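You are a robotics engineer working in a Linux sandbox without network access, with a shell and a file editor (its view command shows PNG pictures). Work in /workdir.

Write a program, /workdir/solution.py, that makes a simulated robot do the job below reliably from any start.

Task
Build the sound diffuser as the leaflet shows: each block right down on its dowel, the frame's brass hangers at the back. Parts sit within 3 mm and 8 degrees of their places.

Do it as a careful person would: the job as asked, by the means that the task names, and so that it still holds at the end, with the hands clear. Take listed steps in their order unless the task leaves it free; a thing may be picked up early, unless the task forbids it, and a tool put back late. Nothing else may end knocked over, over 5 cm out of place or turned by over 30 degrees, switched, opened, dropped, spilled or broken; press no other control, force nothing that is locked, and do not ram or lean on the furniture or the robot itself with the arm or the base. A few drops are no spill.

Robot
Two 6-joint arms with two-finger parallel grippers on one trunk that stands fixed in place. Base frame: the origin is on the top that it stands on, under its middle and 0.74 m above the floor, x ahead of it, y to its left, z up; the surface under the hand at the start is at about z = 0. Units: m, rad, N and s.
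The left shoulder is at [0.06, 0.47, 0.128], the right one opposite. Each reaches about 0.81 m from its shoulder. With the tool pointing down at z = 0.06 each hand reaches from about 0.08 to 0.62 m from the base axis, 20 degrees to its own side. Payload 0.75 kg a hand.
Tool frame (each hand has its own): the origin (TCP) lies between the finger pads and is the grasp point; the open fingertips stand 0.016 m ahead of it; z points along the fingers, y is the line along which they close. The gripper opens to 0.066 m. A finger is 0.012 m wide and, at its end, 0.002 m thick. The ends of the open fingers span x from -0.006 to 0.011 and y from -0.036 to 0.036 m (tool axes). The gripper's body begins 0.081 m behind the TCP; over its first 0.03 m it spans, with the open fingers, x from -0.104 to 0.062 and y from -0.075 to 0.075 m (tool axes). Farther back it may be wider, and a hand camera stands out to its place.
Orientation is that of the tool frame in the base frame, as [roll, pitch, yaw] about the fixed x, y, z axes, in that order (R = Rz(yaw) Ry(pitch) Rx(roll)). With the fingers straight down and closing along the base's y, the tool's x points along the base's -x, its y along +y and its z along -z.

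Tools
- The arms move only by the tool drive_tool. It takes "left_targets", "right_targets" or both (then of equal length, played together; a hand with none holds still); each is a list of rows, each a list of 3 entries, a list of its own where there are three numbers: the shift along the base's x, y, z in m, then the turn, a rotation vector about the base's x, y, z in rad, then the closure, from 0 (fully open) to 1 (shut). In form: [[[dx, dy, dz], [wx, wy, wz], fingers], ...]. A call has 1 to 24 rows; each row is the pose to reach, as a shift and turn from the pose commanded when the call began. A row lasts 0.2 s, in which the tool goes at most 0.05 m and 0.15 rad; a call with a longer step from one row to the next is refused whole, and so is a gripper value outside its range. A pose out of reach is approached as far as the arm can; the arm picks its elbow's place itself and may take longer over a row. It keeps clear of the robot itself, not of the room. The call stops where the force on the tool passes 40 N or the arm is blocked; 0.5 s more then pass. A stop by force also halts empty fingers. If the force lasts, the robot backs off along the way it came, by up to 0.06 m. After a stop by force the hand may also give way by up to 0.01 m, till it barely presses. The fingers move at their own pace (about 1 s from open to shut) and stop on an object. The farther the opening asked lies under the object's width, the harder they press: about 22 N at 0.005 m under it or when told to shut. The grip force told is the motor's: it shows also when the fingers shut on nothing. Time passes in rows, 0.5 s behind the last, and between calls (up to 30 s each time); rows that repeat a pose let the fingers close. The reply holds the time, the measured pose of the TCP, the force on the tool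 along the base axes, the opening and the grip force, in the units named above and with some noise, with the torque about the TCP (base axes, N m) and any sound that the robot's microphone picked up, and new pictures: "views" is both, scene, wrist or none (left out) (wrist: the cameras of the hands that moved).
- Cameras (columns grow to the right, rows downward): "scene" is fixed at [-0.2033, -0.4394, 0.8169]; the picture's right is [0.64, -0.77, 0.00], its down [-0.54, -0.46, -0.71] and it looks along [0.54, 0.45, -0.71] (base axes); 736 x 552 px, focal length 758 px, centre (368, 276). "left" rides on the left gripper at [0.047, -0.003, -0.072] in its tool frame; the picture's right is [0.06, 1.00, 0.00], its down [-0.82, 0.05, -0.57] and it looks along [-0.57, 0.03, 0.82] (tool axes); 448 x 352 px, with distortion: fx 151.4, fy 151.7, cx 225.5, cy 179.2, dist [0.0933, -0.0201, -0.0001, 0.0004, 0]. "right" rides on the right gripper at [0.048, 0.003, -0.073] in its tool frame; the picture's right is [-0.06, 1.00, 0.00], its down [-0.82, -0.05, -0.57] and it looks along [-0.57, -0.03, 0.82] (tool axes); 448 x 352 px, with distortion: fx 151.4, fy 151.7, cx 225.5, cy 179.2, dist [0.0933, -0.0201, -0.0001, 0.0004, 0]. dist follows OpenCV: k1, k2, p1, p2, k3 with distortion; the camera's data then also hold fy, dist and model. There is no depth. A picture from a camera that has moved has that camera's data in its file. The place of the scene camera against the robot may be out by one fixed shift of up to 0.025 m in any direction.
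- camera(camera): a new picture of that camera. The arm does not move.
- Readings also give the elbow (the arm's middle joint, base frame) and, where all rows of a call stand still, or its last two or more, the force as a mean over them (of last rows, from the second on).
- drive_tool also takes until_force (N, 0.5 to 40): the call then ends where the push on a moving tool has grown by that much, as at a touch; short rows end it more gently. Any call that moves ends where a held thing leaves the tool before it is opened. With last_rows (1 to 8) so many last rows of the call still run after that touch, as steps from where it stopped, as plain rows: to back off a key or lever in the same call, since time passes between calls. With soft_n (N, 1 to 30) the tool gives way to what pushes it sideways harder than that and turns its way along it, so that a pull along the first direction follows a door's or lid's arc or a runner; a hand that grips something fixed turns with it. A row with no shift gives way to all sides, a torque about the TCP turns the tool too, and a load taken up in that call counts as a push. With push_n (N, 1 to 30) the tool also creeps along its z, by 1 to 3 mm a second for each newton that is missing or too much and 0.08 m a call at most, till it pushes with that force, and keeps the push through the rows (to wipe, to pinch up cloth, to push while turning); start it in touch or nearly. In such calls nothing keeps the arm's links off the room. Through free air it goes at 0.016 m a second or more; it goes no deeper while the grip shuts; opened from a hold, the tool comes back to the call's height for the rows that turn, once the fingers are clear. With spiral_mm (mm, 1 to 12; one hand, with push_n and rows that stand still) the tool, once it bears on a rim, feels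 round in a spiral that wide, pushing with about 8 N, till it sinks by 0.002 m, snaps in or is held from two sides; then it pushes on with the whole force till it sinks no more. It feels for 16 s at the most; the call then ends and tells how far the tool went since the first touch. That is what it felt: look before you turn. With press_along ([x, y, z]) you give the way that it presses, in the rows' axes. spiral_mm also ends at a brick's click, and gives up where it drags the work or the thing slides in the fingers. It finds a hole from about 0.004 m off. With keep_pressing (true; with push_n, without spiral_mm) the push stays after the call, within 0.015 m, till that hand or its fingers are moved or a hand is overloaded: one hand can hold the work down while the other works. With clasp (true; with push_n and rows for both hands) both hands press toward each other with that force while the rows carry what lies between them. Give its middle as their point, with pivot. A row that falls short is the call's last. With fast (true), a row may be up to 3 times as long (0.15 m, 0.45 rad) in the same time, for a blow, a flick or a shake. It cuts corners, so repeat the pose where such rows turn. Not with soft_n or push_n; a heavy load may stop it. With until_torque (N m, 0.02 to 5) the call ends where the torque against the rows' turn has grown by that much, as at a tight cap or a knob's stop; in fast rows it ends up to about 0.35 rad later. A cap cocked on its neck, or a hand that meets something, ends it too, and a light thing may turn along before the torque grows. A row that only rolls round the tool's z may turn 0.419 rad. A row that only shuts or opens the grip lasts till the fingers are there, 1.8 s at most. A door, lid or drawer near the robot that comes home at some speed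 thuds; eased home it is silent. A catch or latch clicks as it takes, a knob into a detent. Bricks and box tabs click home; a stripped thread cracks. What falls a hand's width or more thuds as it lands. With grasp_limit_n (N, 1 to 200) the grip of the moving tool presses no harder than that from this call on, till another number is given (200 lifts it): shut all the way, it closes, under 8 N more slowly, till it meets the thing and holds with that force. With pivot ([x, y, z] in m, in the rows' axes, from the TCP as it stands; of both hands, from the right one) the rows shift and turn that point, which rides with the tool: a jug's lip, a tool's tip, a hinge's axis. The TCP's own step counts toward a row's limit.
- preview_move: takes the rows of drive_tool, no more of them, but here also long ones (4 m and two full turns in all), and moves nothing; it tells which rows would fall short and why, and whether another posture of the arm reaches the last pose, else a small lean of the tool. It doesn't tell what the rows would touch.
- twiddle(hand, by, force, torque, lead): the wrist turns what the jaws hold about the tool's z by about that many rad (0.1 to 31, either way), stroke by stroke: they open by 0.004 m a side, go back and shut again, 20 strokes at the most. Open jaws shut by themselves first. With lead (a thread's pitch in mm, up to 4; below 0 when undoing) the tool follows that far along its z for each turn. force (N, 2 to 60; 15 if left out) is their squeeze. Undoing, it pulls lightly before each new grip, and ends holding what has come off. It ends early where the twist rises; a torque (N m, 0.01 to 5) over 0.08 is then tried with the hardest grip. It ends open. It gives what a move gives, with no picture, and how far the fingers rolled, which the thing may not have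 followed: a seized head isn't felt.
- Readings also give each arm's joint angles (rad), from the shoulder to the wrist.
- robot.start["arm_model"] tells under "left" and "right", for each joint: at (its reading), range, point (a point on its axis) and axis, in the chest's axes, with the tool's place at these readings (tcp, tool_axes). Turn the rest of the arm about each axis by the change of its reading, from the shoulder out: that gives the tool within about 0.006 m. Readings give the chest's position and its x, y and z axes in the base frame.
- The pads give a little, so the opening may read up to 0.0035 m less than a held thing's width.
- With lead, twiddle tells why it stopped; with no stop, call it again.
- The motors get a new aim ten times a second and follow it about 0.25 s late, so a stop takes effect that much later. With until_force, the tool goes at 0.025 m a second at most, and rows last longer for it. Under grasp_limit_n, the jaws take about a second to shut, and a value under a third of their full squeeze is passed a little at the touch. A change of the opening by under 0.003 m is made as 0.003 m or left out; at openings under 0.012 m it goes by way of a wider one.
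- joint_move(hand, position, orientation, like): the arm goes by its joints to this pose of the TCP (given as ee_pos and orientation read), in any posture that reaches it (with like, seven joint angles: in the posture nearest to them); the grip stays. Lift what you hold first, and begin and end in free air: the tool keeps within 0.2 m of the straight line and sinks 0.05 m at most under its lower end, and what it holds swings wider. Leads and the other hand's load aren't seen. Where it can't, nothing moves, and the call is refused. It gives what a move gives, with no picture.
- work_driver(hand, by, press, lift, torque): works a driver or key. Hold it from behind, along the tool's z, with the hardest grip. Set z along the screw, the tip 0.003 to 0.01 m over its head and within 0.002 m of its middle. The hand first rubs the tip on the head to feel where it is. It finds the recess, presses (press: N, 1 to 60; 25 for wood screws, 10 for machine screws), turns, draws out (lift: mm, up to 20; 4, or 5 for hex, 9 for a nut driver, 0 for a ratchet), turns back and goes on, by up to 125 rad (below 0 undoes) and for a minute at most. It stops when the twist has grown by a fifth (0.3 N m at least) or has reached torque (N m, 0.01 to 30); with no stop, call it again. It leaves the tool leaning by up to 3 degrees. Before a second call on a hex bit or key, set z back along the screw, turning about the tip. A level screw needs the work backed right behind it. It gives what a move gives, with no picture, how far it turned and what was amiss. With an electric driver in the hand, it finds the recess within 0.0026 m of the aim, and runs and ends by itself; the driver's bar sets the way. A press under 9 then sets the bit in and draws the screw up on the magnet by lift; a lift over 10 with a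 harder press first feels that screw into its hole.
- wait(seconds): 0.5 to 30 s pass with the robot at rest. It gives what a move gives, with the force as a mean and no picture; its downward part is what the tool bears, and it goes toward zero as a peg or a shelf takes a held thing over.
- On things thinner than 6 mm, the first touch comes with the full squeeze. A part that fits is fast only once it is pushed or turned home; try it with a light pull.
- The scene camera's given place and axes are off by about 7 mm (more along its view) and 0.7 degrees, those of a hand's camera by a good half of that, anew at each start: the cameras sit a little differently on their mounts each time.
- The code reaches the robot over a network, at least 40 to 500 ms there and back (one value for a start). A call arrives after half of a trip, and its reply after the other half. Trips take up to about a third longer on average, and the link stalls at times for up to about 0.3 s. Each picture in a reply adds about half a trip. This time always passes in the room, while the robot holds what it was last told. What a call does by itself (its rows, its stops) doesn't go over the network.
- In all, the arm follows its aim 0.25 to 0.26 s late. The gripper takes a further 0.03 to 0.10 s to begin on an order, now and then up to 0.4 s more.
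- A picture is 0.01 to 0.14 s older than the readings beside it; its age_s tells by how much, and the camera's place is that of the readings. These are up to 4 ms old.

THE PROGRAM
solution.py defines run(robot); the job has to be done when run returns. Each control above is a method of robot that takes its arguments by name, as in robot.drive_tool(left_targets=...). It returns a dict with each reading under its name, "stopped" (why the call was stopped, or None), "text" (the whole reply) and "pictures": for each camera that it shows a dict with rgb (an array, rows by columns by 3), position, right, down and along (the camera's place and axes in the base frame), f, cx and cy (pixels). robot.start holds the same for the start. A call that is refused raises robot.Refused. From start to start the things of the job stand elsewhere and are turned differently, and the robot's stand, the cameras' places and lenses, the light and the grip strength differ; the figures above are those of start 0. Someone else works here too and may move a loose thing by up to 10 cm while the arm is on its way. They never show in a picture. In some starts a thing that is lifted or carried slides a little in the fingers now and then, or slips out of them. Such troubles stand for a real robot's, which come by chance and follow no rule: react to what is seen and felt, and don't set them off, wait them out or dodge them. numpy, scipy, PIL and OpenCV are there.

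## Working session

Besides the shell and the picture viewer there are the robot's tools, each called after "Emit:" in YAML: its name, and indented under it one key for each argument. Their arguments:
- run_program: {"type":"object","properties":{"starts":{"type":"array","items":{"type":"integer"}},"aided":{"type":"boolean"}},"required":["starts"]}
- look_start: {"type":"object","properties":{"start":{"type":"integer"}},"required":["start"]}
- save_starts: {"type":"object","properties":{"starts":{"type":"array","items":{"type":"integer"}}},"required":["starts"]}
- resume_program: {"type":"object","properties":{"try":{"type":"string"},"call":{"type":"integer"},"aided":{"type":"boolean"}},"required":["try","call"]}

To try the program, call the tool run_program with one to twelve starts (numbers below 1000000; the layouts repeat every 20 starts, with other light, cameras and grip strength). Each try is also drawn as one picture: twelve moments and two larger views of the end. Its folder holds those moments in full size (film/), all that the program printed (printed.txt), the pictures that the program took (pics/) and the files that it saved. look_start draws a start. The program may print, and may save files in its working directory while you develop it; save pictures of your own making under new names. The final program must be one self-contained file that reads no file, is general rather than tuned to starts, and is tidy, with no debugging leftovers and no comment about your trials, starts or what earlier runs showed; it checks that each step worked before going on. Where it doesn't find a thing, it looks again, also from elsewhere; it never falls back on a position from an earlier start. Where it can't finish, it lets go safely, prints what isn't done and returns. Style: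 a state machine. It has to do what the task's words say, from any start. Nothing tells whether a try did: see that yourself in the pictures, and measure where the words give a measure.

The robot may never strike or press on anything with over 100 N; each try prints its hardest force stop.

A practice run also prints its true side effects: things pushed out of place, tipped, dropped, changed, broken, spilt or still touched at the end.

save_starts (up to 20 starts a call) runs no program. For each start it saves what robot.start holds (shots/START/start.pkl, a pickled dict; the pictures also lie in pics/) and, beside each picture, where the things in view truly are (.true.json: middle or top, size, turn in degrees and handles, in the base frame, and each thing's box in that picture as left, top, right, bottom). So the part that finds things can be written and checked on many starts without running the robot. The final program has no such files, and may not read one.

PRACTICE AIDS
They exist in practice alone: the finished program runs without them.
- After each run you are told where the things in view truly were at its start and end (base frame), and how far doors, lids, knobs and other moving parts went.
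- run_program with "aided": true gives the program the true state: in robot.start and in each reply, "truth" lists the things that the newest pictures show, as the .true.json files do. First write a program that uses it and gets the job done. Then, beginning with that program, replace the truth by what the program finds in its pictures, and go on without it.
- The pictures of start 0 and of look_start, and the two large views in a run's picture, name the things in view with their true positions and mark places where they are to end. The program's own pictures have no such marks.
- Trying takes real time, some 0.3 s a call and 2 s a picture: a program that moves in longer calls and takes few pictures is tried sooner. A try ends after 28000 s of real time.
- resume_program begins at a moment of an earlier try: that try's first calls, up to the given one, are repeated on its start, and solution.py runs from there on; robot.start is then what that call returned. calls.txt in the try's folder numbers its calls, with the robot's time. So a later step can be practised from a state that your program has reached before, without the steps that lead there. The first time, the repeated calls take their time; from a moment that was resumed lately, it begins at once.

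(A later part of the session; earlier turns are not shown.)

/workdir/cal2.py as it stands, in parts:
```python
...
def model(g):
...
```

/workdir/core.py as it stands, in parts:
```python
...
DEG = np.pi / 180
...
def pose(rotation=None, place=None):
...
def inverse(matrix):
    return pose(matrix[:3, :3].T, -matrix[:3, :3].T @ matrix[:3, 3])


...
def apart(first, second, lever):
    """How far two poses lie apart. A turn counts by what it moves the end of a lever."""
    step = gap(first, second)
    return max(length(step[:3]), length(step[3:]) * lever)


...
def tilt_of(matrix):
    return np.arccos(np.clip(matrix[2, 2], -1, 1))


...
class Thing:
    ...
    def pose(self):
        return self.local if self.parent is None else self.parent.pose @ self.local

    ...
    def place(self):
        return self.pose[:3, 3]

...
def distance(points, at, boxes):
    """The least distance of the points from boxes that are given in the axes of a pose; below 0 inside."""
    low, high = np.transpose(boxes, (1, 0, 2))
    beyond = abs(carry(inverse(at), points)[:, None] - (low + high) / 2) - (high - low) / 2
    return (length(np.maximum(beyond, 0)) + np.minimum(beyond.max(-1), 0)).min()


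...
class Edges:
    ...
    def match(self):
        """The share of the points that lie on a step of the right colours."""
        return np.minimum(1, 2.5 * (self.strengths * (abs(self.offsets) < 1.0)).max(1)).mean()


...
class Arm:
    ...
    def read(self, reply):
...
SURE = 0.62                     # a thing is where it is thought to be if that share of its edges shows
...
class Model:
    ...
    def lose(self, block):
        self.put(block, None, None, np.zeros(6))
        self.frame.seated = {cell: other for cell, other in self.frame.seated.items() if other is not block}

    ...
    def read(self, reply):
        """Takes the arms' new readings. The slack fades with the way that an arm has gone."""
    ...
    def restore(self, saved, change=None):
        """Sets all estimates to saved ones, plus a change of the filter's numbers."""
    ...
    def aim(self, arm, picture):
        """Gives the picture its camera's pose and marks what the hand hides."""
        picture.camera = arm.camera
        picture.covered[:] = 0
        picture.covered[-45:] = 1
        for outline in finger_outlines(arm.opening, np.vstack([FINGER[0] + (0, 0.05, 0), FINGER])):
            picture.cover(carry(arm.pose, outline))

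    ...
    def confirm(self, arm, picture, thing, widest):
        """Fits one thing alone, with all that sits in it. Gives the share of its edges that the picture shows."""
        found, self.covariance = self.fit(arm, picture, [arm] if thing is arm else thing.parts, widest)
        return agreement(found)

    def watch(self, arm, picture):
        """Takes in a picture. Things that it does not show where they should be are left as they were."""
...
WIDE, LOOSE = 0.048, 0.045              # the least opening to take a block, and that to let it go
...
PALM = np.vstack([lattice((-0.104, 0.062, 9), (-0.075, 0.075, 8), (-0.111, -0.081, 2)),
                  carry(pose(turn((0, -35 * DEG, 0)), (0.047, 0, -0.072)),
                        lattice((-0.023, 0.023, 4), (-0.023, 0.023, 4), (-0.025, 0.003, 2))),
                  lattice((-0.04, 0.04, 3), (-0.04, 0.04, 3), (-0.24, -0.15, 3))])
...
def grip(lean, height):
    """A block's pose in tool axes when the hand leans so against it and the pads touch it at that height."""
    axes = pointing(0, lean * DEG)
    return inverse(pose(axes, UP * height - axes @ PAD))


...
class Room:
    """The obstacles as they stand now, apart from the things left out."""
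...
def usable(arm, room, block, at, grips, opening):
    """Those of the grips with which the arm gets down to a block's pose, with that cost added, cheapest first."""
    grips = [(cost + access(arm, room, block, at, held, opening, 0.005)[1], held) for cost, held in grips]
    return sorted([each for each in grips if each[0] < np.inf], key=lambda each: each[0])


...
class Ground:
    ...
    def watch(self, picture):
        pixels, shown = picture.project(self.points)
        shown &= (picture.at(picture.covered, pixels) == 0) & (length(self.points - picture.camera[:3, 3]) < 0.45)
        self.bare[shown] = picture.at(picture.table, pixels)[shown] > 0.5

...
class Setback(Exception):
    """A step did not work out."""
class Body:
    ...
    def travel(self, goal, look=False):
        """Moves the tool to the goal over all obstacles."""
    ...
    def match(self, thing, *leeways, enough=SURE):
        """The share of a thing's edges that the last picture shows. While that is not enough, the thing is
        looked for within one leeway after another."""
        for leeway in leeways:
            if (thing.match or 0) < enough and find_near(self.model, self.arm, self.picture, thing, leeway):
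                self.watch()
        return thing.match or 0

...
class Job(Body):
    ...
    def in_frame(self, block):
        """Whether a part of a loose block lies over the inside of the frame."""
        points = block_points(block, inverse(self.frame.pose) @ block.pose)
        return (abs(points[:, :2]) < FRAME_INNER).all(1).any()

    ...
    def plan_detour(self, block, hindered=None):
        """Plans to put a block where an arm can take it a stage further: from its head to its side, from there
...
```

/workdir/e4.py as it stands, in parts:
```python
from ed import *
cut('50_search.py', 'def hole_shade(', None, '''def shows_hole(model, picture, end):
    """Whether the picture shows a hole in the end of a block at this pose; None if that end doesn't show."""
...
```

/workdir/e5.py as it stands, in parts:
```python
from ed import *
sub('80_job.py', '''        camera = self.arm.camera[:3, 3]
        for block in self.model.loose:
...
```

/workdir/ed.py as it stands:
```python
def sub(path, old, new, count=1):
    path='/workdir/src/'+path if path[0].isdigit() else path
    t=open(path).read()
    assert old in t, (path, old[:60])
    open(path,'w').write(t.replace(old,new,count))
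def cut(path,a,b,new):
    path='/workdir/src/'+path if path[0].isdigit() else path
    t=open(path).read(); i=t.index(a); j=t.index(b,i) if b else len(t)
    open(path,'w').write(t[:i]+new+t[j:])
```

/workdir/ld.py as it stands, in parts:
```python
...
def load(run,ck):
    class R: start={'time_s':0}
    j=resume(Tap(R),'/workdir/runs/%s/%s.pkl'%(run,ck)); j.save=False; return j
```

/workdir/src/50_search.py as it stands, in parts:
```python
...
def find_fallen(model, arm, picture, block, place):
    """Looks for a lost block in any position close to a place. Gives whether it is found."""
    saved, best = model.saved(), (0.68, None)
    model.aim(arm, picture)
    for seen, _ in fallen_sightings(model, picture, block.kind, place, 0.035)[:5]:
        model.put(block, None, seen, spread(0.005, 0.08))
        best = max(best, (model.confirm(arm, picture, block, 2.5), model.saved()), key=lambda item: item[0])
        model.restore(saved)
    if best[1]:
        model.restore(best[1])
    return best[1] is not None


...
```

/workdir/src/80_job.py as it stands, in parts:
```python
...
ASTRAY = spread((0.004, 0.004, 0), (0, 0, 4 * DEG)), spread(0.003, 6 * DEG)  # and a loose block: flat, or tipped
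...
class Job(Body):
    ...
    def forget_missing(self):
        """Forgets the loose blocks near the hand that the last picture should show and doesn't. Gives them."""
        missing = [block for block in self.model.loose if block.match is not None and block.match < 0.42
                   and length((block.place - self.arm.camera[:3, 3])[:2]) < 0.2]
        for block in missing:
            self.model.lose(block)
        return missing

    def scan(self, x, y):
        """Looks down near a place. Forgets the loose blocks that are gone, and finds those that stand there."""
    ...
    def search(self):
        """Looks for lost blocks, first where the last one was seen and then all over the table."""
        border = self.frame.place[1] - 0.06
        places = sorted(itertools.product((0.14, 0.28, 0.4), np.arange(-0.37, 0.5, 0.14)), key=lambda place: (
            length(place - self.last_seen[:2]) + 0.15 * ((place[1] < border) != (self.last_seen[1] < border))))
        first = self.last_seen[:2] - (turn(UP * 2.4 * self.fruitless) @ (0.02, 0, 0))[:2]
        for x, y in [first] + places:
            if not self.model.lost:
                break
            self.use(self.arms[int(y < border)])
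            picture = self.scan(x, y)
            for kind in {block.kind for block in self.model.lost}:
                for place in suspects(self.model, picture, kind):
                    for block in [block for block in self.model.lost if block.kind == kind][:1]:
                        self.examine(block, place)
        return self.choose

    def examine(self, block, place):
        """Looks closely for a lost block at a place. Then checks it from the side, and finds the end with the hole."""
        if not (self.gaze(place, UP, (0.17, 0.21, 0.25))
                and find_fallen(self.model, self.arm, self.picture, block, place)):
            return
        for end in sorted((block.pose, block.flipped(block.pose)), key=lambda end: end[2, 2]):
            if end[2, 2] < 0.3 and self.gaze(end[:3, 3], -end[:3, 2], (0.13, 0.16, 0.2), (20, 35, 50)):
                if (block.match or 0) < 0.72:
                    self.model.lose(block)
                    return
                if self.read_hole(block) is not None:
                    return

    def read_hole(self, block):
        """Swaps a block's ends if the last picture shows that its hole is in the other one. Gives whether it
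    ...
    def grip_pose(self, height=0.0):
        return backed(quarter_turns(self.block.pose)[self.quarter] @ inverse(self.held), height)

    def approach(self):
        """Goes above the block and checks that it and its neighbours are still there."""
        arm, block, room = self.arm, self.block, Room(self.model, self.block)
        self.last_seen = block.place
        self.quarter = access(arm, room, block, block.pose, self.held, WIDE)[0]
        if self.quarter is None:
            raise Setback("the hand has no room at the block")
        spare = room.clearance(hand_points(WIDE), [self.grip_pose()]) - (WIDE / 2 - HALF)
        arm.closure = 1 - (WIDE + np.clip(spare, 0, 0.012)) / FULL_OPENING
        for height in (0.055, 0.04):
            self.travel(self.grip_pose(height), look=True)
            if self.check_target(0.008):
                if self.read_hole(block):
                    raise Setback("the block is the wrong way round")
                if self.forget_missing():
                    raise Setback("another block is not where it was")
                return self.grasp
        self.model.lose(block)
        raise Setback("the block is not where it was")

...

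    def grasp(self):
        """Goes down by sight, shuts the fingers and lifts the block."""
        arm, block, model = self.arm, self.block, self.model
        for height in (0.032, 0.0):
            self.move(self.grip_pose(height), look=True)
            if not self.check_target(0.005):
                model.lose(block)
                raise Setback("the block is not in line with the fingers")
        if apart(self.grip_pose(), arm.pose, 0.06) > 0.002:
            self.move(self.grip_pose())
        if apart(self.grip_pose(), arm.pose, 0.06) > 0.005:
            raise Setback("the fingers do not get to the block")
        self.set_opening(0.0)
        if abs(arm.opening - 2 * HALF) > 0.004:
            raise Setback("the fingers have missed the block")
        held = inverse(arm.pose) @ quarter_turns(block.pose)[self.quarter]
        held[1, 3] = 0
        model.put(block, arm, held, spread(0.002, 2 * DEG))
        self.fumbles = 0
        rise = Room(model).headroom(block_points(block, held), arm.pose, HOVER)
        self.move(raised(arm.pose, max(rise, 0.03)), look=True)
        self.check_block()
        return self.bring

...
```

```bash
cd /workdir && cat src/40_filter.py src/30_arm.py
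```

```text
# ---------------------------------------------------------------- the filter

SLACK = spread(0.0011, 0.2 * DEG)
SURE = 0.62                     # a thing is where it is thought to be if that share of its edges shows


def agreement(found):
    """The share of all these edges' points that the picture shows. Very few points count for less."""
    counts = np.array([len(edges.rows) for edges in found])
    return counts @ [edges.match() for edges in found] / max(counts.sum(), 20)


class Model:
    """All that is known of the arms and the things, with one covariance of its errors."""

    def __init__(self, arms):
        self.arms = arms
        self.frame = Frame()
        self.blocks = [Block(kind) for row in LEAFLET for kind in row]
        self.fixtures = [Fixture(pose(), box(0.05, 0.05, 0, 0.12), box(0.03, 0.03, 0, 0.3))] + [
            Fixture(upright(*arm.shoulder[:2], 0, 0), box(0.1, 0.1, 0, 0.02), box(0.055, 0.055, 0, 0.17))
            for arm in arms]
        self.covariance = np.zeros((0, 0))
        for thing in [self.frame] + self.blocks:
            thing.slot = self.new_slot(np.zeros(6))
        for arm in arms:
            view = arm.mount[:3, 2]
            arm.slots = self.new_slot([0.025] * 6 + [0.02] * 3), self.new_slot(SLACK), self.new_slot(
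                spread(0.003, 0.4 * DEG))
            shift = arm.slots[2][:3]
            self.covariance[np.ix_(shift, shift)] += np.outer(view, view) * 0.007 ** 2

    @property
    def things(self):
        """The things whose place is known."""
        return [thing for thing in [self.frame] + self.blocks if thing.local is not None]

    @property
    def lost(self):
        return [block for block in self.blocks if block.local is None]

    @property
    def loose(self):
        """The blocks that are known to be neither in the frame nor in a hand."""
        return [block for block in self.blocks if block.local is not None and block.parent is None]

    def new_slot(self, deviations):
        count = len(self.covariance)
        self.covariance = np.pad(self.covariance, (0, len(deviations)))
        slot = np.arange(count, len(self.covariance))
        self.covariance[slot, slot] = np.square(deviations)
        return slot

    def put(self, thing, parent, local, deviations):
        """Enters a thing at a pose in its parent's axes, and forgets what was known of it."""
        self.covariance[thing.slot] = 0
        self.covariance[:, thing.slot] = 0
        self.covariance[thing.slot, thing.slot] = np.square(deviations)
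        thing.parent, thing.local = parent, local

    def seat(self, block, cell, at):
        """Enters a block as sitting in a cell of the frame, at a pose in base axes."""
        self.put(block, self.frame, inverse(self.frame.pose) @ at, spread(0.001, 1 * DEG))
        self.frame.seated[cell] = block

    def lose(self, block):
        self.put(block, None, None, np.zeros(6))
        self.frame.seated = {cell: other for cell, other in self.frame.seated.items() if other is not block}

    def loosen(self, thing, deviations):
        steps = thing.steps(deviations)
        self.covariance[np.ix_(thing.slot, thing.slot)] += steps.T @ steps

    def read(self, reply):
        """Takes the arms' new readings. The slack fades with the way that an arm has gone."""
        for arm in self.arms:
            before = arm.pose
            arm.read(reply)
            way = gap(arm.pose, before)
            kept = np.exp(-length(way[:3]) / 0.25 - length(way[3:]) / 2.0)
            slot = arm.slots[1]
            arm.slack = arm.slack * kept
            self.covariance[slot] *= kept
            self.covariance[:, slot] *= kept
            self.covariance[slot, slot] += (1 - kept ** 2) * SLACK ** 2
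            arm.refresh()

    def motion(self, item):
        """Maps a change of the filter's numbers to the step of an arm's tool or of a thing."""
        matrix = np.zeros((6, len(self.covariance)))
        if isinstance(item, Arm):
            about = twist_map(np.eye(3), item.pose[:3, 3])
            matrix[:, item.slots[0]] = about @ item.true_chain(item.joints)[1] @ item.loads(item.joints)
            matrix[:, item.slots[1]] = about
        elif item.parent is None:
            matrix[:, item.slot] = twist_map(np.eye(3), item.place)
        else:
            matrix = self.motion(item.parent)
            matrix[:, item.slot] = twist_map(item.parent.pose[:3, :3], item.place)
        return matrix

    def saved(self):
        return ([(arm.errors, arm.slack, arm.mount) for arm in self.arms],
                [(thing.parent, thing.local) for thing in [self.frame] + self.blocks], self.covariance.copy())

    def restore(self, saved, change=None):
        """Sets all estimates to saved ones, plus a change of the filter's numbers."""
        if change is None:
            change = np.zeros(len(self.covariance))
        for arm, (errors, slack, mount) in zip(self.arms, saved[0]):
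            arm.errors, arm.slack = errors + change[arm.slots[0]], slack + change[arm.slots[1]]
            arm.mount = nudged(mount, change[arm.slots[2]])
            arm.refresh()
        for thing, (parent, local) in zip([self.frame] + self.blocks, saved[1]):
            thing.parent, thing.local = parent, None if local is None else nudged(local, change[thing.slot])
        self.covariance = saved[2].copy()

    def aim(self, arm, picture):
        """Gives the picture its camera's pose and marks what the hand hides."""
        picture.camera = arm.camera
        picture.covered[:] = 0
        picture.covered[-45:] = 1
        for outline in finger_outlines(arm.opening, np.vstack([FINGER[0] + (0, 0.05, 0), FINGER])):
            picture.cover(carry(arm.pose, outline))

    def seeing(self, arm):
        """Like motion, for the arm's camera."""
        matrix = self.motion(arm)
        matrix[:, arm.slots[2]] = twist_map(arm.pose[:3, :3], arm.camera[:3, 3])
        return matrix

    def sight(self, arm, thing, seen):
        """Takes in that a search has seen a thing at a pose, as the camera's present place would have it."""
        corners = np.array(list(itertools.product(*zip(*thing.boxes[0]))))
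        rays = unit(carry(inverse(arm.camera) @ seen, corners))
        saved, change = self.saved(), np.zeros(len(self.covariance))
        for _ in range(4):
            points = carry(thing.pose, corners)
            offsets = points - arm.camera[:3, 3]
            rows = np.vstack([(np.eye(3) - np.outer(unit(offset), unit(offset))) / length(offset)
                              @ np.c_[np.eye(3), np.cross(np.eye(3), point).T]
                              for offset, point in zip(offsets, points)]) @ (self.motion(thing) - self.seeing(arm))
            gains = [np.linalg.solve(rows @ self.covariance @ rows.T + noise ** 2 * np.eye(len(rows)),
                                     rows @ self.covariance).T for noise in (0.004, 0.025)]
            change = gains[0] @ ((rays @ arm.camera[:3, :3].T - unit(offsets)).ravel() + rows @ change)
            self.restore(saved, change)
        self.covariance = self.covariance - gains[1] @ rows @ self.covariance

    def edges(self, arm, picture, subjects):
        """The edges that the picture should show of the subjects: things, or the arm for its fingers."""
        self.aim(arm, picture)
        things, found, seeing = self.things, [], self.seeing(arm)
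        for subject in subjects:
            if subject is arm:
                parts = finger_edges(arm, picture)
            else:
                parts = plain_edges(subject, things, picture, subject.parent is arm)
            if subject is self.frame:
                more = dowel_edges(subject, things, picture)
                parts = [np.concatenate(pair, axis) for pair, axis in zip(zip(parts, more), (0, 0, 0, 1))]
            if len(parts[0]) >= 8:
                edges = Edges(subject, picture, *parts)
                edges.motion = self.motion(subject) - seeing
                rows = edges.rows @ edges.motion
                edges.doubt = np.sqrt(((rows @ self.covariance) * rows).sum(1))
                found.append(edges)
        return found

    def measured(self, arm, picture, subjects):
        """The subjects' edges with the steps that the picture shows right at them."""
        found = self.edges(arm, picture, subjects)
        for edges in found:
            edges.measure(picture, 2)
        return found

    def support(self, arm, picture, thing):
        """How much the picture speaks for a thing's pose: edge points that show count for it, others against."""
        return sum(len(edges.rows) * (edges.match() - 0.4) for edges in self.measured(arm, picture, thing.parts))

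    def fit(self, arm, picture, subjects, widest=6.0):
        """Moves the estimates till the subjects' edges lie on the picture's. The search across the edges
        narrows from their uncertainty to under a pixel. Gives the edges and the new covariance."""
        saved, count = self.saved(), len(self.covariance)
        change, gain = np.zeros(count), np.eye(count)
        for narrowing in ((1.3, 1.0, 0.75), (0.55, 0.4, 0.3), (0.2, 0.1, 0.0)):
            found, drawn = self.edges(arm, picture, subjects), change
            for edges in found:
                edges.doubt = np.minimum(edges.doubt, widest)
                edges.measure(picture, 2.5 + 2.5 * narrowing[0] * edges.doubt.max())
            for share in narrowing:
                information, pull = np.zeros((count, count)), np.zeros(count)
                for edges in found:
                    expected = edges.rows @ (edges.motion @ (change - drawn))
                    width = np.hypot(0.6, share * edges.doubt)
                    offsets, sure = edges.nearest(expected, width)
                    weighted = edges.rows.T * (sure / (0.8 * width) ** 2)
                    own = weighted @ edges.rows
                    about = twist_map(np.eye(3), edges.middle)
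                    damping = np.linalg.inv(np.eye(6) + own @ about * spread(0.00012, 0.08 * DEG) ** 2 @ about.T)
                    information += edges.motion.T @ damping @ own @ edges.motion
                    pull += edges.motion.T @ damping @ weighted @ (offsets - expected)
                gain = np.linalg.inv(np.eye(count) + self.covariance @ information)
                change = gain @ self.covariance @ (information @ change + pull)
            self.restore(saved, change)
        covariance = gain @ self.covariance
        return self.measured(arm, picture, subjects), (covariance + covariance.T) / 2

    def confirm(self, arm, picture, thing, widest):
        """Fits one thing alone, with all that sits in it. Gives the share of its edges that the picture shows."""
        found, self.covariance = self.fit(arm, picture, [arm] if thing is arm else thing.parts, widest)
        return agreement(found)

    def watch(self, arm, picture):
        """Takes in a picture. Things that it does not show where they should be are left as they were."""
        subjects = [thing for thing in self.things if thing.parent in (None, self.frame, arm)]
        if arm.opening > 0.045 and not any(thing.parent is arm for thing in subjects):
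            subjects.append(arm)
        tries, saved = [], self.saved()
        for looseness in (0, 3):
            self.restore(saved)
            self.covariance[arm.slots[1], arm.slots[1]] += (looseness * SLACK) ** 2
            before = self.saved()
            found, covariance = self.fit(arm, picture, subjects)
            share = agreement([edges for edges in found if arm not in (edges.thing, edges.thing.parent)])
            tries.append((share - 0.03 * looseness, before, self.saved(), found, covariance))
            if share > 0.7:
                break
        _, before, after, found, covariance = max(tries, key=lambda each: each[0])
        self.restore(after)
        framed = [edges for edges in found if self.frame in (edges.thing, edges.thing.parent)]
        amiss = [edges for edges in found if edges.match() < 0.45 or edges in framed and agreement(framed) < 0.55]
        if amiss:
            self.restore(before)
            found, covariance = self.fit(arm, picture, [edges.thing for edges in found if edges not in amiss])
        self.covariance = covariance
        for thing in self.things:
            thing.match = None
        for edges in found + amiss:
            if edges.thing is not arm and len(edges.rows) >= 12:
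                edges.thing.match = edges.match()
        self.frame.match = agreement(framed) if sum(len(edges.rows) for edges in framed) >= 40 else None
        return found + amiss


# ---------------------------------------------------------------- the arms

JOINTS = [0, 1, 3, 4, 5, 6]     # of the seven readings, those that move
# What is expected of the numbers behind the joints' trailing (see Arm.trailing), and their standard deviations.
TRAIL = np.r_[np.zeros(6), (2.3, 2.5, 4.5, 2.2, 2.8, 2.2), (23, 5), (48, 10, 50, 30), (0, 0, -5, 0, 0, 0)] * 1e-3
TRAIL_DOUBT = np.r_[np.full(6, 6), (1, 2, 2, 1, 1, 1), (8, 8), (20, 30, 25, 35), (3, 3, 4, 10, 10, 10)] * 1e-3
SCATTER = spread(0.0006, 0.002)     # how far from its command the tool happens to land
IDLE = np.array([0.0007, 0.001, 0.001, 0.0012, 0.001, 0.0025])  # smaller turns of a joint are left out
DOWN = np.diag([-1.0, 1.0, -1.0])
WRIST = 0.2                     # from the wrist to the TCP
REACH = 0.594                   # from the shoulder to the wrist, short of a straight elbow


def pointing(yaw, lean):
    """The tool pointing down, but leaning so that its camera goes down and outwards."""
    return turn(UP * yaw) @ turn((0, -lean, 0)) @ DOWN


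class Arm:
    """One arm: its chain, its readings, and what the filter has learnt of their errors."""
    parent = None

    def __init__(self, name, start):
        self.name = name
        model, chest = start["arm_model"][name], np.array(start["chest position"])
        self.zero = np.array(model["at"])[JOINTS]
        self.limits = np.array(model["range"])[JOINTS] + (0.1, -0.1)
        self.limits[3], self.limits[4, 0] = (-2.5, 2.5), 0.14       # the wrist must not flip over
        self.dead_ends = []             # postures past which the robot would not go
        self.points = np.array(model["point"])[JOINTS] + chest
        self.axes = unit(np.array(model["axis"])[JOINTS])
        self.home = pose(Rotation.from_matrix(np.array(model["tool_axes"]).T).as_matrix(), model["tcp"] + chest)
        self.shoulder = self.points[1]
        self.side = np.sign(self.shoulder[1])
        self.bound = abs(self.shoulder[1]) + 0.06       # how far out to its side the elbow may go
        self.errors = np.zeros(9)       # six offsets of the joints, and the sag of three under their load
        self.slack = np.zeros(6)        # what these leave unexplained near the present pose
        self.mount = None               # the camera in tool axes
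        self.table = None               # the table's colour to this camera
        self.slots = None
        self.registered = False         # whether its camera has seen the frame
        self.joints = self.zero
        self.opening = FULL_OPENING
        self.force = np.zeros(3)
        self.pose = np.eye(4)
        self.read(start)
        self.command = self.chain(self.joints)[0]       # the pose that the robot was last told
        if length(gap(pose(DOWN), self.command)[3:]) < 0.08:
            self.command[:3, :3] = DOWN
        self.closure = 0.0
        self.trail, self.trail_covariance = TRAIL, np.diag(TRAIL_DOUBT ** 2)
        self.heading = np.zeros(6)      # the way that each joint went last; 0 if it was left idle
        self.way = None                 # the postures at which the last move began and was to end

    def chain(self, joints):
        """The tool's pose as the joints' readings give it, and how it changes with each joint."""
        link, axes, points = np.eye(4), [], []
        for axis, point, angle in zip(self.axes, self.points, joints - self.zero):
            axes.append(link[:3, :3] @ axis)
            points.append(carry(link, point))
            rotation = turn(axis * angle)
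            link = link @ pose(rotation, point - rotation @ point)
        tool = link @ self.home
        return tool, np.r_[np.cross(axes, tool[:3, 3] - points).T, np.transpose(axes)]

    def loads(self, joints):
        """Maps the errors to the joints: each has an offset, and three sag with their lever."""
        levers = self.chain(joints)[1][2]
        return np.c_[np.eye(6), np.diag(levers)[:, [1, 2, 4]]]

    def true_chain(self, joints):
        """The tool's true pose at these readings, and how it changes with each joint."""
        tool, jacobian = self.chain(joints + self.loads(joints) @ self.errors)
        return nudged(tool, self.slack), jacobian

    def solve(self, goal, joints, chain):
        """The joints near the given ones at which a chain puts the tool at the goal, or None."""
        for _ in range(25):
            tool, jacobian = chain(joints)
            step = gap(goal, tool)
            if abs(step).max() < 2e-6:
                return joints
            change = np.linalg.solve(jacobian.T @ jacobian + 1e-6 * np.eye(6), jacobian.T @ step)
            joints = joints + change * min(1, 0.5 / abs(change).max())
        return None

    def stretch(self, goal):
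        """How far the wrist is from the shoulder with the tool at the goal."""
        return length(goal[:3, 3] - WRIST * goal[:3, 2] - self.shoulder)

    def elbow_out(self, joints):
        """How far out to the arm's side its elbow is."""
        rotation = turn(self.axes[0] * (joints - self.zero)[0]) @ turn(self.axes[1] * (joints - self.zero)[1])
        return (self.shoulder + rotation @ (self.points[2] - self.shoulder))[1] * self.side

    def posture(self, goal, joints=None):
        """The readings at which the tool truly is at the goal, elbow up, or None if it can't get there."""
        if self.stretch(goal) > REACH:
            return None
        bound = self.bound if joints is None else max(self.bound, self.elbow_out(joints))
        if joints is None:
            bearings = [np.arctan2(*(tool[:3, 3] - WRIST * tool[:3, 2] - self.shoulder)[1::-1])
                        for tool in (self.home, goal)]
            swing = bearings[1] - bearings[0]
            roll = yaw_of(goal @ pose(self.home[:3, :3].T)) - swing
            joints = np.array([self.zero[0] + swing * np.sign(self.axes[0, 2]), 0.2, 1.4, 0.0, 1.5,
                               wrapped(self.zero[5] + roll * np.sign(self.axes[5, 2]))]).clip(*self.limits.T)
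        low, high = np.minimum(self.limits[:, 0], joints), np.maximum(self.limits[:, 1], joints)
        joints = self.solve(goal, joints, self.true_chain)
        if joints is None or (joints < low).any() or (joints > high).any():
            return None
        return joints if self.elbow_out(joints) <= bound else None

    def line(self, goal, joints):
        """The postures on a straight way from the given one to the goal, or None."""
        start, path = self.true_chain(joints)[0], [joints]
        step = gap(goal, start)
        count = int(length(step[:3]) / 0.015 + length(step[3:]) / 0.2) + 1
        for share in np.arange(1, count + 1) / count:
            path.append(self.posture(nudged(start, step * share), path[-1]))
            if path[-1] is None:
                return None

    def shuns(self, path):
        """Whether a path of postures is missing or comes near a dead end."""
        return path is None or any(abs(path - joints).max(1).min() < 0.15 for joints in self.dead_ends)

    def traces(self, goals):
        """Whether the tool can go straight from each of the goals to the next."""
        path = [self.posture(goals[0])]
        for goal in goals[1:]:
            path = None if path is None or path[-1] is None else self.line(goal, path[-1])
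        return path is not None

    def trailing(self, joints, heading):
        """Maps the trail's numbers to how far each joint stays behind its command: a fixed part, friction,
        more friction and sag with the joint's lever, and an offset of the commanded pose as a whole."""
        tool, jacobian = self.chain(joints)
        levers, offset = np.diag(jacobian[2]), np.linalg.pinv(jacobian, 1e-3)
        return np.c_[np.eye(6), np.diag(heading), (abs(levers) * heading)[:, 1:3], levers[:, 1:5],
                     offset[:, :3], offset[:, 3:] @ tool[:3, :3]]

    def command_for(self, joints, heading=np.zeros(6)):
        """The command that takes the arm to a posture; with no heading it holds it there without a push."""
        return self.chain(joints + self.trailing(joints, heading) @ self.trail)[0]

    def commands(self, path, speed):
        """The poses to command row by row along a path of postures. The arm starts and ends gently, and
        each joint is led by as much as it trails."""
        tools = [self.chain(joints)[0] for joints in path]
        times = np.r_[0, np.cumsum([apart(a, b, 0.3) for a, b in pairs(tools)])] / speed
        count = int(times[-1] + min(2.0, np.sqrt(3 * times[-1]))) + 1
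        paces = np.minimum(np.minimum(np.arange(count), np.arange(count)[::-1]) + 1, 3)
        before, poses, idle = path[0], [], np.ptp(path, axis=0) < IDLE
        path, self.heading = np.where(idle, path[0], path), np.zeros(6)
        for time in np.cumsum(paces) / paces.sum() * times[-1]:
            joints = np.array([np.interp(time, times, column) for column in path.T])
            moved = abs(joints - before) > 4e-4
            self.heading = np.where(moved, np.sign(joints - before), self.heading)
            before = np.where(moved, joints, before)
            poses.append(self.command_for(joints, self.heading))
        return poses

    def doubt_command(self):
        """Allows for the robot's commanded pose having come apart from the one kept here."""
        self.trail_covariance[-6:, -6:] += np.diag(spread(0.008, 0.02) ** 2)

    def halted(self):
        """Takes in that the robot has given up its command and holds the arm where it is."""
        self.command = self.command_for(self.joints)
        self.doubt_command()

    def miss(self):
        """How far from its aim the last move has ended."""
        return apart(self.chain(self.way[1])[0], self.chain(self.joints)[0], WRIST)

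    def learn_trail(self):
        """Learns how the joints trail from where the last move has ended. It must have ended freely."""
        start, goal = self.way
        way, moved = length(goal - start), self.heading != 0
        if self.miss() > 0.008:
            self.doubt_command()
        self.trail_covariance[:6, :6] += np.eye(6) * min(0.002, 0.002 * way) ** 2
        landing = np.linalg.pinv(self.chain(goal)[1], 1e-3) * SCATTER
        noise = (landing @ landing.T + np.eye(6) * min(0.003, 0.001 + 0.004 * way) ** 2)[np.ix_(moved, moved)]
        rows = self.trailing(goal, self.heading)[moved]
        gain = self.trail_covariance @ rows.T @ np.linalg.inv(rows @ self.trail_covariance @ rows.T + noise)
        self.trail = self.trail + gain @ np.clip((goal - self.joints)[moved], -0.08, 0.08)
        self.trail_covariance -= gain @ rows @ self.trail_covariance

    def read(self, reply):
        told = pose(Rotation.from_euler("xyz", reply[self.name + "_orientation"]).as_matrix(),
                    reply[self.name + "_ee_pos"])
        coarse = np.array(reply[self.name + "_joint angles"])[JOINTS]
        tool, jacobian = self.chain(coarse)
        weights = 1 / spread(1e-4, 6e-4)
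        self.joints = coarse + np.linalg.lstsq(np.r_[jacobian * weights[:, None], np.eye(6) / 1e-3],
                                               np.r_[gap(told, tool) * weights, np.zeros(6)], rcond=None)[0]
        self.opening = reply[self.name + "_opening"]
        self.force = np.array(reply[self.name + "_contact_force"])
        if self.mount is None:
            data = reply["pictures"][self.name]
            axes = Rotation.from_matrix(np.array([data["right"], data["down"], data["along"]]).T).as_matrix()
            self.mount = inverse(told) @ pose(axes, data["position"])
        self.refresh()

    def refresh(self):
        self.pose = self.true_chain(self.joints)[0]

    @property
    def camera(self):
        return self.pose @ self.mount
```

```bash
cd /workdir && cat dev.py exp6.py cfg.py ld.py t10.py brief.py; ls
```

```text
# ================================================================ development only
import pickle, time, os, sys, traceback, copy
np.set_printoptions(suppress=True, linewidth=200, precision=2)
LOGF = open('log.txt', 'w')
def note(*a): print(*a, file=LOGF, flush=True)
def mm(g): return '[%s|%s]' % (' '.join('%.1f' % x for x in g[:3] * 1e3), ' '.join('%.1f' % x for x in g[3:] / DEG))
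def draw(pic, found, sc=2, text=''):
    im = cv2.resize(np.clip(255 * (pic.rgb[:, :, ::-1] / 255) ** .75, 0, 255).astype(np.uint8), None, fx=sc, fy=sc, interpolation=cv2.INTER_CUBIC)
    for e in found:
        ok = (e.strengths * (abs(e.offsets) < 1)).max(1) > .25
        for u, o in zip(e.pixels, ok): cv2.circle(im, tuple(int(round((a + .5) * sc - .5)) for a in u), 1, (0, 255, 0) if o else (0, 0, 255), -1)
        u = e.pixels.mean(0) * sc; cv2.putText(im, '%d' % (100 * e.match()), (int(u[0]) - 10, int(u[1])), 0, .45, (255, 255, 255), 1)
    cv2.putText(im, text, (im.shape[1] - 60, im.shape[0] - 8), 0, .6, (0, 255, 255), 1)
    return im
def dump_state(job):
    import io
    def enc(o, memo):
        if isinstance(o, (Thing, Arm, Model, Ground)):
            if id(o) in memo: return memo[id(o)]
            r = memo[id(o)] = {'__cls__': type(o).__name__}
            r.update({k: enc(v, memo) for k, v in vars(o).items() if k not in ('edges', 'dowel')}); return r
        if isinstance(o, list): return [enc(x, memo) for x in o]
        if isinstance(o, dict): return {k: enc(v, memo) for k, v in o.items()}
        return o
    return enc({k: v for k, v in vars(job).items() if k not in ('robot', 'picture', 'limit')}, {})
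def load_state(job, data):
    def dec(o, memo):
        if isinstance(o, dict) and '__cls__' in o:
            if id(o) in memo: return memo[id(o)]
            c = globals()[o['__cls__']]
            r = memo[id(o)] = Block(o['kind']) if c is Block else c() if c in (Frame, Ground) else c.__new__(c)
            vars(r).update({k: dec(v, memo) for k, v in o.items() if k != '__cls__' and (k != 'boxes' or c is Fixture)}); return r
        if isinstance(o, list): return [dec(x, memo) for x in o]
        if isinstance(o, dict): return {k: dec(v, memo) for k, v in o.items()}
        return o
    vars(job).update(dec(data, {}))
class Tap:
    def __init__(s, robot, replay=(), base=0):
        s.robot, s.calls, s.replay, s.base = robot, [], list(replay), base
        s.start = s.replay.pop(0) if s.replay else robot.start
        s.last = s.start; s.Refused = getattr(robot, 'Refused', KeyError)
    def __getattr__(s, name):
        def call(**k):
            r = s.replay.pop(0)[2] if s.replay else getattr(s.robot, name)(**k)
            s.calls.append((name, k, r)); s.last = r
            return r
        return call
class Dev(Job):
    limit = 99
    save = True
    def n(s): return len(s.robot.calls) + s.robot.base
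    def take_in(s, reply):
        super().take_in(reply)
        if s.stopped: note('   STOPPED', s.n(), s.stopped)
        t = reply.get('text', '')
        if 'sound' in t or 'heard' in t: note('   SOUND', s.n(), [l for l in t.split('\n') if 'sound' in l or 'heard' in l])
    def follow(s, paths, *a, **k):
        try: super().follow(paths, *a, **k)
        finally:
            if paths:
                arm, end = s.arm, paths[-1][-1]
                note('   %d t%.0f %s at %s err %s F %s op %.1f%s' % (s.n(), s.robot.last['time_s'], arm.name[0], (arm.pose[:3, 3] * 1e3).round().astype(int), mm(gap(arm.pose, arm.true_chain(end)[0])), arm.force, arm.opening * 1e3, '' if k.get('free', True) else ' C'))
    def watch(s):
        arm = s.arm; cam = arm.camera; b = s.load; before = b.local if b else None; fr = s.frame.pose
        f = super().watch()
        g = gap(arm.camera, cam)
        lab = lambda t: 'g' if t is arm else 'F' if t is s.frame else ('*' if t is s.block else '') + ('SMLX' if t.parent is s.frame else 'smlx')[t.kind]
        note('   %d WATCH cam %s fr %s %s %s' % (s.n(), mm(g), (gap(s.frame.pose, fr)[:2] * 1e3).round(1), '%.0f' % (100 * (s.frame.match or 0)), ' '.join('%s%d' % (lab(e.thing), 100 * e.match()) for e in f)), 'held ' + mm(gap(b.local, before)) if b else '')
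        s.sample(f)
        if s.save: cv2.imwrite('o_%03d.jpg' % s.n(), draw(s.picture, f, 2, str(s.n())), [1, 80])
        return f
    def examine(s, block, place):
        note('   EXAMINE', NAMES[block.kind], (place * 1e3).round()); super().examine(block, place)
        if block.local is not None:
            b, s.block = s.block, block; note('   FOUND', (block.middle * 1e3).round(), 'axis', block.pose[:3, 2]); s.truth(); s.block = b
    def read_hole(s, block):
        r = super().read_hole(block); note('      hole', NAMES[block.kind], [shows_hole(s.model, s.picture, e) for e in (block.pose, block.flipped(block.pose))], r); return r
    def sample(s, found):
        pic = s.picture; eye = pic.camera[:3, 3]; raw = cv2.GaussianBlur(pic.rgb, (0, 0), 1) + 4
        for e in found:
            if isinstance(e.thing, Block) and e.match() > .5:
                pts, nrm, _ = e.thing.marks()[1]; pts = carry(e.thing.pose, pts); nrm = nrm @ e.thing.pose[:3, :3].T
                px, ok = pic.project(pts); ok &= (pic.at(pic.covered, px) == 0) & (cast(s.model.things, eye, pts)[0] > .99) & ((unit(eye - pts) * nrm).sum(1) * .008 * 151 / length(eye - pts) > 2.5)
                r = np.log(pic.at(raw, px[ok]) / s.arm.table)
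                COLS.append(np.c_[np.full(ok.sum(), e.thing.kind), nrm[ok, 2], r[:, 0] - r[:, 1], r[:, 2] - r[:, 1], np.exp(r[:, 1]), pic.at(pic.colours, px[ok], e.thing.kind)])
    def misfit(s, *a):
        g = super().misfit(*a); note('      misfit', mm(g), 'aim', np.round(np.array(a) * 1e3, 1)); return g
    def truth(s):
        T = s.robot.last.get('truth') or []
        fr = [t for t in T if 'frame' in t['name']]
        if not fr or s.block is None or s.block.local is None: return
        off = carry(s.frame.pose, np.array([0, .0129, 0])) - fr[0]['centre']; off[2] = 0
        c = [t for t in T if t['name'] == NAMES[s.block.kind] + ' block']
        if c:
            t = min(c, key=lambda t: length(s.block.middle - off - t['centre']))
            note('   truth', t['centre'], 'yaw', t['yaw'], 'tilt', t['tilt'], 'est-true', ((s.block.middle - off - t['centre']) * 1e3).round(1), 'frame', fr[0]['centre'], fr[0]['yaw'])
def traced(name):
    def state(s):
        note('== %s call %d t %.0f real %.0f cpu %.0f' % (name, s.n(), s.robot.last['time_s'], time.time() - T0, time.process_time()))
        if s.save and name in ('choose', 'recover', 'search', 'bring'): pickle.dump((name, dump_state(s)), open('ck_%03d_%s.pkl' % (s.n(), name), 'wb'))
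        if name == 'choose' and len(s.frame.seated) >= s.limit: return s.finish
        try:
            nxt = getattr(Job, name)(s)
        except Setback as e:
            note('   SETBACK', name, e); raise
        except Exception:
            note(traceback.format_exc()); raise
        if name == 'choose' and nxt.__name__ == 'approach':
            note('   plan', s.arm.name, NAMES[s.block.kind], (s.block.place * 1e3).round(), '->', s.cell or (s.spot[:3, 3] * 1e3).round(), 'lean %.0f' % ((np.pi - tilt_of(s.held)) / DEG), 'tip %.1f' % (1e3 * (s.block.length - carry(inverse(s.held), np.array([.01, 0, .0175]))[2])))
        elif name in ('survey', 'search'):
            note('   lost', len(s.model.lost), 'frame', s.frame.place * 1e3, yaw_of(s.frame.pose) / DEG, 'fixtures', [f.place * 1e3 for f in s.model.fixtures[3:]])
        elif name in ('grasp', 'press', 'release'): s.truth()
        if name == 'press':
            note('   HOME', s.arm.name[0], s.block.kind, s.cell, 'tool-axes', (s.arm.pose[:3, :3].T @ gap(s.block.pose, s.goal())[:3] * 1e3).round(1), mm(gap(s.block.pose, s.goal())))
        if name == 'release' and s.cell:
            g = gap(s.block.pose, s.cell_pose(s.cell)); g[3:] = np.r_[np.cross(UP, s.block.pose[:3, 2])[:2], wrapped(yaw_of(s.block.pose) - yaw_of(s.frame.pose), np.pi / 2)]
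            note('   SEATED', s.cell, mm(g))
        return nxt
    state.__name__ = name
    setattr(Dev, name, state)
for name in 'survey search choose approach grasp bring insert press set_down release recover inspect turn_frame lower_frame stow let_go finish'.split():
    if hasattr(Job, name): traced(name)
T0 = time.time(); COLS = []
RESUME = None
LIMIT = 99
JOB = Dev
def resume(tap, path):
    name, data = pickle.load(open(path, 'rb'))
    job = JOB.__new__(JOB); job.fruitless = job.fumbles = 0; job.inspected = False; job.robot = tap; job.picture = None; load_state(job, data)
    for a in job.arms:
        if not hasattr(a, 'dead_ends'): a.dead_ends = []; a.limits = a.limits + (0.1, -0.1); a.limits[3] = (-2.5, 2.5); a.limits[4, 0] = .14
    tap.base = int(os.path.basename(path).split('_')[1])
    def once():
        del job.survey
        return getattr(job, name)
    job.survey = once
    return job
def run(robot):
    tap = Tap(robot); job = resume(tap, RESUME) if RESUME else JOB(tap); job.limit = LIMIT
    try:
        job.run()
    except Exception:
        note(traceback.format_exc()); print(traceback.format_exc()[-600:])
    finally:
        pickle.dump([tap.start] + tap.calls, open('calls.pkl', 'wb'))
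        if COLS: np.save('cols.npy', np.vstack(COLS))
        print('seated', len(job.frame.seated), 'calls', len(tap.calls))

# drops blocks on their way
class Exp(Dev):
    rnd = None; dropped = (); drop = False; share = 0.7; late = 0.3
    def bring(s):
        if s.rnd is None: s.rnd = np.random.default_rng(SEED + 1 + int(s.frame.place[0] * 1e4))
        k = len(s.frame.seated)
        if k not in s.dropped and s.cell:
            s.dropped += (k,); s.drop = s.rnd.random() < s.share
        return Dev.bring(s)
    def send(s, commands, look=False):
        if not s.drop: return super().send(commands, look)
        s.drop = False; arm = s.arm
        n = len(commands); k = s.rnd.integers(n // 2, n) if s.rnd.random() < s.late else s.rnd.integers(2, min(n, 6))
        rows = [arm.command]
        for c in commands[:k + 3]:
            st = gap(c, rows[-1]); p = int(max(length(st[:3]) / 0.048, length(st[3:]) / 0.145)) + 1
            rows += [nudged(rows[-1], st * (i + 1) / p) for i in range(p)]
        rows = rows[1:25]; steps = [gap(r, arm.command) for r in rows]
        s.take_in(s.robot.drive_tool(**{arm.name + '_targets': [[st[:3].tolist(), st[3:].tolist(), 1.0 if i < len(steps) - 4 else 0.0] for i, st in enumerate(steps)]}))
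        arm.command = nudged(arm.command, steps[-1]); arm.closure = 0.0
        note('   DROP', NAMES[s.block.kind], k, n, (arm.pose[:3, 3] * 1e3).round())
        raise Setback('dropped')
    def read_hole(s, block):
        return super().read_hole(block)
JOB = Exp
SEED = 0
SEED=5
Exp.share=0.35; Exp.late=0.3
import sys,pickle,os,glob
os.chdir('/workdir/v')
exec(open('/workdir/core.py').read()+open('/workdir/dev.py').read())
def load(run,ck):
    class R: start={'time_s':0}
    j=resume(Tap(R),'/workdir/runs/%s/%s.pkl'%(run,ck)); j.save=False; return j
exec(open('/workdir/ld.py').read())
j=load('027_start36','ck_040_choose'); j.use=lambda arm: setattr(j,'arm',arm)
b=[b for b in j.model.loose if j.in_frame(b)][0]; print(b.pose, (inverse(j.frame.pose)@b.pose))
room=Room(j.model,b)
for arm in j.arms:
    u=usable(arm,room,b,b.pose,turning_grips(b),WIDE); print(arm.name,len(u))
    for c,held in sorted(turning_grips(b),key=lambda g:g[0]):
        for q,t in enumerate(quarter_turns(b.pose)):
            tool=t@inverse(held)
            if tool[2,2]<-0.6 and abs(tool[2,1])<.75 and arm.name=='right':
                P=hand_points(WIDE)
                cl=[(round(1e3*min(distance(carry(backed(tool,r),P),th.pose,th.boxes) for r in (0,.02,.05)),1),i) for i,th in enumerate(room.things)]
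                print(q,tool[:3,2],sorted(cl)[:2])
print([(i,(t.place*1e3).round()) for i,t in enumerate(room.things)])
import sys,re
full='-a' in sys.argv
for d in [a for a in sys.argv[1:] if a[0]!='-']:
    d=d if d.startswith('runs') else 'runs/'+d
    t=open(d+'/log.txt').read(); print(d); S=[];FM=[];MS=[]
    for part in ('call 0 t 0 real\n'+t).split('== choose '):
        L=part.split('\n'); o=L[0].split(' real')[0].replace('call ','c').replace(' t ',' t'); odd=False
        for l in L[1:]:
            if l.startswith('   plan'):
                o+=' '+re.sub(r'\s+',' ',l[8:]).replace('right','R').replace('left','L').replace('extra long','X').replace('medium','M').replace('long','L').replace('short','S').replace('.','').replace('lean ','l').replace('tip ','d'); odd|='-> [' in l
            elif 'SETBACK' in l or 'Error' in l: o+=' !!'+l.strip()[8:70].replace('the ',''); odd=True
            elif 'DROP' in l or 'EXAMINE' in l or 'FOUND' in l: o+=' '+re.sub(r'\s+',' ',l.strip().replace('EXAMINE','ex').replace('. ',' ').replace('.]',']').replace('extra long','X').replace('medium','M').replace('long','L').replace('short','S')); odd=True
            elif re.match('== (turn_frame|stow|let_go)',l): o+=' '+l.split()[1]; odd=True
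            elif 'SEATED' in l: S.append([abs(float(x)) for x in re.findall(r'-?\d+\.\d',l[l.index('['):])]); o+=' ok'
        Fs=[max(abs(float(x)) for x in re.search(r' F \[([^\]]*)\]',l).group(1).split()) for l in L if ' F [' in l]
        ms=[int(x) for l in L if 'WATCH' in l for x in re.findall(r'\*[smlxSMLX](\d+)',l)]
        FM+=Fs; MS+=[min(ms)] if ms else []
        if odd or full or len(Fs)>26 or max(Fs or [0])>20: print(' ',o,'n',len(Fs),'F',max(Fs or [0]),'m',min(ms or [0]))
    print('  seats',len(S),'worst',[max(c) for c in zip(*S)],'Fmax',max(FM or [0]),'min*',sorted(MS)[:3],[l for l in t.split('\n') if l.startswith('==')][-1])
a2.py
a3.py
b1.py
b2.py
b3.py
brief.py
build.py
c1.py
cal0.py
cal1.py
cal2.py
cap.py
cfg.py
col0.py
core.py
dbg.py
dev.py
e1.py
e2.py
e3.py
e4.py
e5.py
ed.py
exp1.py
exp2.py
exp3.py
exp4.py
exp5.py
exp6.py
exp7.py
exp8.py
f1.py
f2.py
f3.py
f4.py
fake.py
fing.pkl
h1.py
h2.py
init.pkl
ins.py
jl.py
k2.py
k3.py
kin0.py
kin1.py
lag.py
lag2.py
lag3.py
ld.py
lf.py
m2.py
mont.py
mv.py
pics
poses.pkl
rp.py
runs
s1.py
s2.py
s3.py
s4.py
sheet.py
shots
solution.py
src
src_v1
src_v2
start0
t1.py
t10.py
t11.py
t2.py
t3.py
t4.py
t5.py
t6.py
t7.py
t8.py
t9.py
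v
zoom.py
```

```bash
cd /workdir && cp -r src src_v3 && cat > /tmp/e.py <<'EOF'
from ed import *
cut('80_job.py', "        for height in (0.055, 0.04):\n            self.travel(self.grip_pose(height)", "    def grasp(self):", '''        self.travel(self.grip_pose(0.055), look=True)
        self.check_target(0.008)
        if self.read_hole(block):
            raise Setback("the block is the wrong way round")
        if self.forget_missing():
            raise Setback("another block is not where it was")
        return self.grasp

    def check_target(self, tolerance):
        """Makes sure that the last picture shows the block to be taken about where it seemed to be. After many
        setbacks a poorer likeness has to do."""
        block, before = self.block, self.block.pose
        self.watch()
        share = self.match(block, *ASTRAY, enough=0.74)
        if share < SURE - 0.01 * self.fruitless or apart(block.pose, before, 0.06) > tolerance:
            self.model.lose(block)
            raise Setback("the block is not where it seemed to be")

''')
sub('80_job.py', '''            if not self.check_target(0.005):
                model.lose(block)
                raise Setback("the block is not in line with the fingers")
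''', '''            self.check_target(0.005)
''')
sub('80_job.py', '''            picture = self.scan(x, y)
            for kind in''', '''            lost, picture = self.model.lost, self.scan(x, y)
            for block in [block for block in lost if block not in self.model.lost]:
                self.examine(block, block.middle)
            for kind in''')
sub('80_job.py', '''"""Looks closely for a lost block at a place. Then checks it from the side, and finds the end with the hole."""''',
 '''"""Looks closely how a block lies at a place. Then checks it from the side, and finds the end with the hole."""''')
sub('50_search.py', '''    """Looks for a lost block in any position close to a place. Gives whether it is found."""
    saved, best = model.saved(), (0.68, None)
    model.aim(arm, picture)
''', '''    """Looks afresh for a block in any position close to a place. Gives whether it is found."""
    before = model.saved()
    model.lose(block)
    saved, best = model.saved(), (0.68, None)
    model.aim(arm, picture)
''')
sub('50_search.py', '''        best = max(best, (model.confirm(arm, picture, block, 2.5), model.saved()), key=lambda item: item[0])
        model.restore(saved)
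    if best[1]:
        model.restore(best[1])
    return best[1] is not None
''', '''        best = max(best, (model.confirm(arm, picture, block, 2.5), model.saved()), key=lambda item: item[0])
        model.restore(saved)
    model.restore(best[1] or before)
    return best[1] is not None
''')
EOF
python3 -c "exec(open('/tmp/e.py').read())" && cat ed.py && python3 build.py && grep -n "def approach" -A32 src/80_job.py
```

```text
def sub(path, old, new, count=1):
    path='/workdir/src/'+path if path[0].isdigit() else path
    t=open(path).read()
    assert old in t, (path, old[:60])
    open(path,'w').write(t.replace(old,new,count))
def cut(path,a,b,new):
    path='/workdir/src/'+path if path[0].isdigit() else path
    t=open(path).read(); i=t.index(a); j=t.index(b,i) if b else len(t)
    open(path,'w').write(t[:i]+new+t[j:])
288:    def approach(self):
289-        """Goes above the block and checks that it and its neighbours are still there."""
290-        arm, block, room = self.arm, self.block, Room(self.model, self.block)
291-        self.last_seen = block.place
292-        self.quarter = access(arm, room, block, block.pose, self.held, WIDE)[0]
293-        if self.quarter is None:
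294-            raise Setback("the hand has no room at the block")
295-        spare = room.clearance(hand_points(WIDE), [self.grip_pose()]) - (WIDE / 2 - HALF)
296-        arm.closure = 1 - (WIDE + np.clip(spare, 0, 0.012)) / FULL_OPENING
297-        self.travel(self.grip_pose(0.055), look=True)
298-        self.check_target(0.008)
299-        if self.read_hole(block):
300-            raise Setback("the block is the wrong way round")
301-        if self.forget_missing():
302-            raise Setback("another block is not where it was")
303-        return self.grasp
304-
305-    def check_target(self, tolerance):
306-        """Makes sure that the last picture shows the block to be taken about where it seemed to be. After many
307-        setbacks a poorer likeness has to do."""
308-        block, before = self.block, self.block.pose
309-        self.watch()
310-        share = self.match(block, *ASTRAY, enough=0.74)
311-        if share < SURE - 0.01 * self.fruitless or apart(block.pose, before, 0.06) > tolerance:
312-            self.model.lose(block)
313-            raise Setback("the block is not where it seemed to be")
314-
315-    def grasp(self):
316-        """Goes down by sight, shuts the fingers and lifts the block."""
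317-        arm, block, model = self.arm, self.block, self.model
318-        for height in (0.032, 0.0):
319-            self.move(self.grip_pose(height), look=True)
320-            self.check_target(0.005)
```

```bash
cd /workdir && cat > t12.py <<'EOF'
exec(open('/workdir/ld.py').read())
import time
j=load('027_start36','ck_040_choose'); j.use=lambda arm: setattr(j,'arm',arm)
b=[b for b in j.model.loose if j.in_frame(b)][0]; print(b.pose, (inverse(j.frame.pose)@b.pose))
room=Room(j.model,b)
def tg(block, backs):
    aside = max(0.0, block.length / 2 - 0.02)
    grips = [(abs(shift) * 20 + back*100, pose(None, (0, 0, back)) @ grip(lean, block.length / 2 + shift))
             for lean in range(-180, 180, 10) for shift in {-aside, 0.0, aside} for back in backs]
    return [(cost, held) for cost, held in grips if distance(PALM, held, block.boxes) > 0.01]
for backs in ([.004],[.008],[.011],[.014]):
    for arm in j.arms:
        u=usable(arm,room,b,b.pose,tg(b,backs),WIDE); print(backs,arm.name,len(u),[round((np.pi-tilt_of(h))/DEG) for c,h in u])
    turning_grips=lambda block: tg(block,backs)
    t=time.time(); print(j.plan_detour(b), time.time()-t)
EOF
python3 t12.py
```

```text
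[[-0.12  0.33  0.94  0.26]
 [-0.54  0.77 -0.34 -0.05]
 [-0.84 -0.54  0.08  0.04]
 [ 0.    0.    0.    1.  ]] [[ 0.52 -0.74  0.42  0.1 ]
 [-0.16  0.39  0.9   0.  ]
 [-0.84 -0.54  0.08  0.04]
 [ 0.    0.    0.    1.  ]]
[0.004] left 3 [90, 80, 130]
[0.004] right 1 [130]
False 9.374685287475586
[0.008] left 11 [110, 100, 90, 110, 80, 100, 90, 80, 120, 70, 130]
[0.008] right 2 [120, 130]
False 33.895514488220215
[0.011] left 10 [110, 100, 110, 90, 80, 100, 120, 90, 80, 70]
[0.011] right 1 [120]
False 34.44841003417969
[0.014] left 14 [110, 100, 110, 90, 100, 80, 90, 120, 80, 70, 70, 120, 60, 130]
[0.014] right 3 [120, 130, 120]
False 40.959102153778076
```

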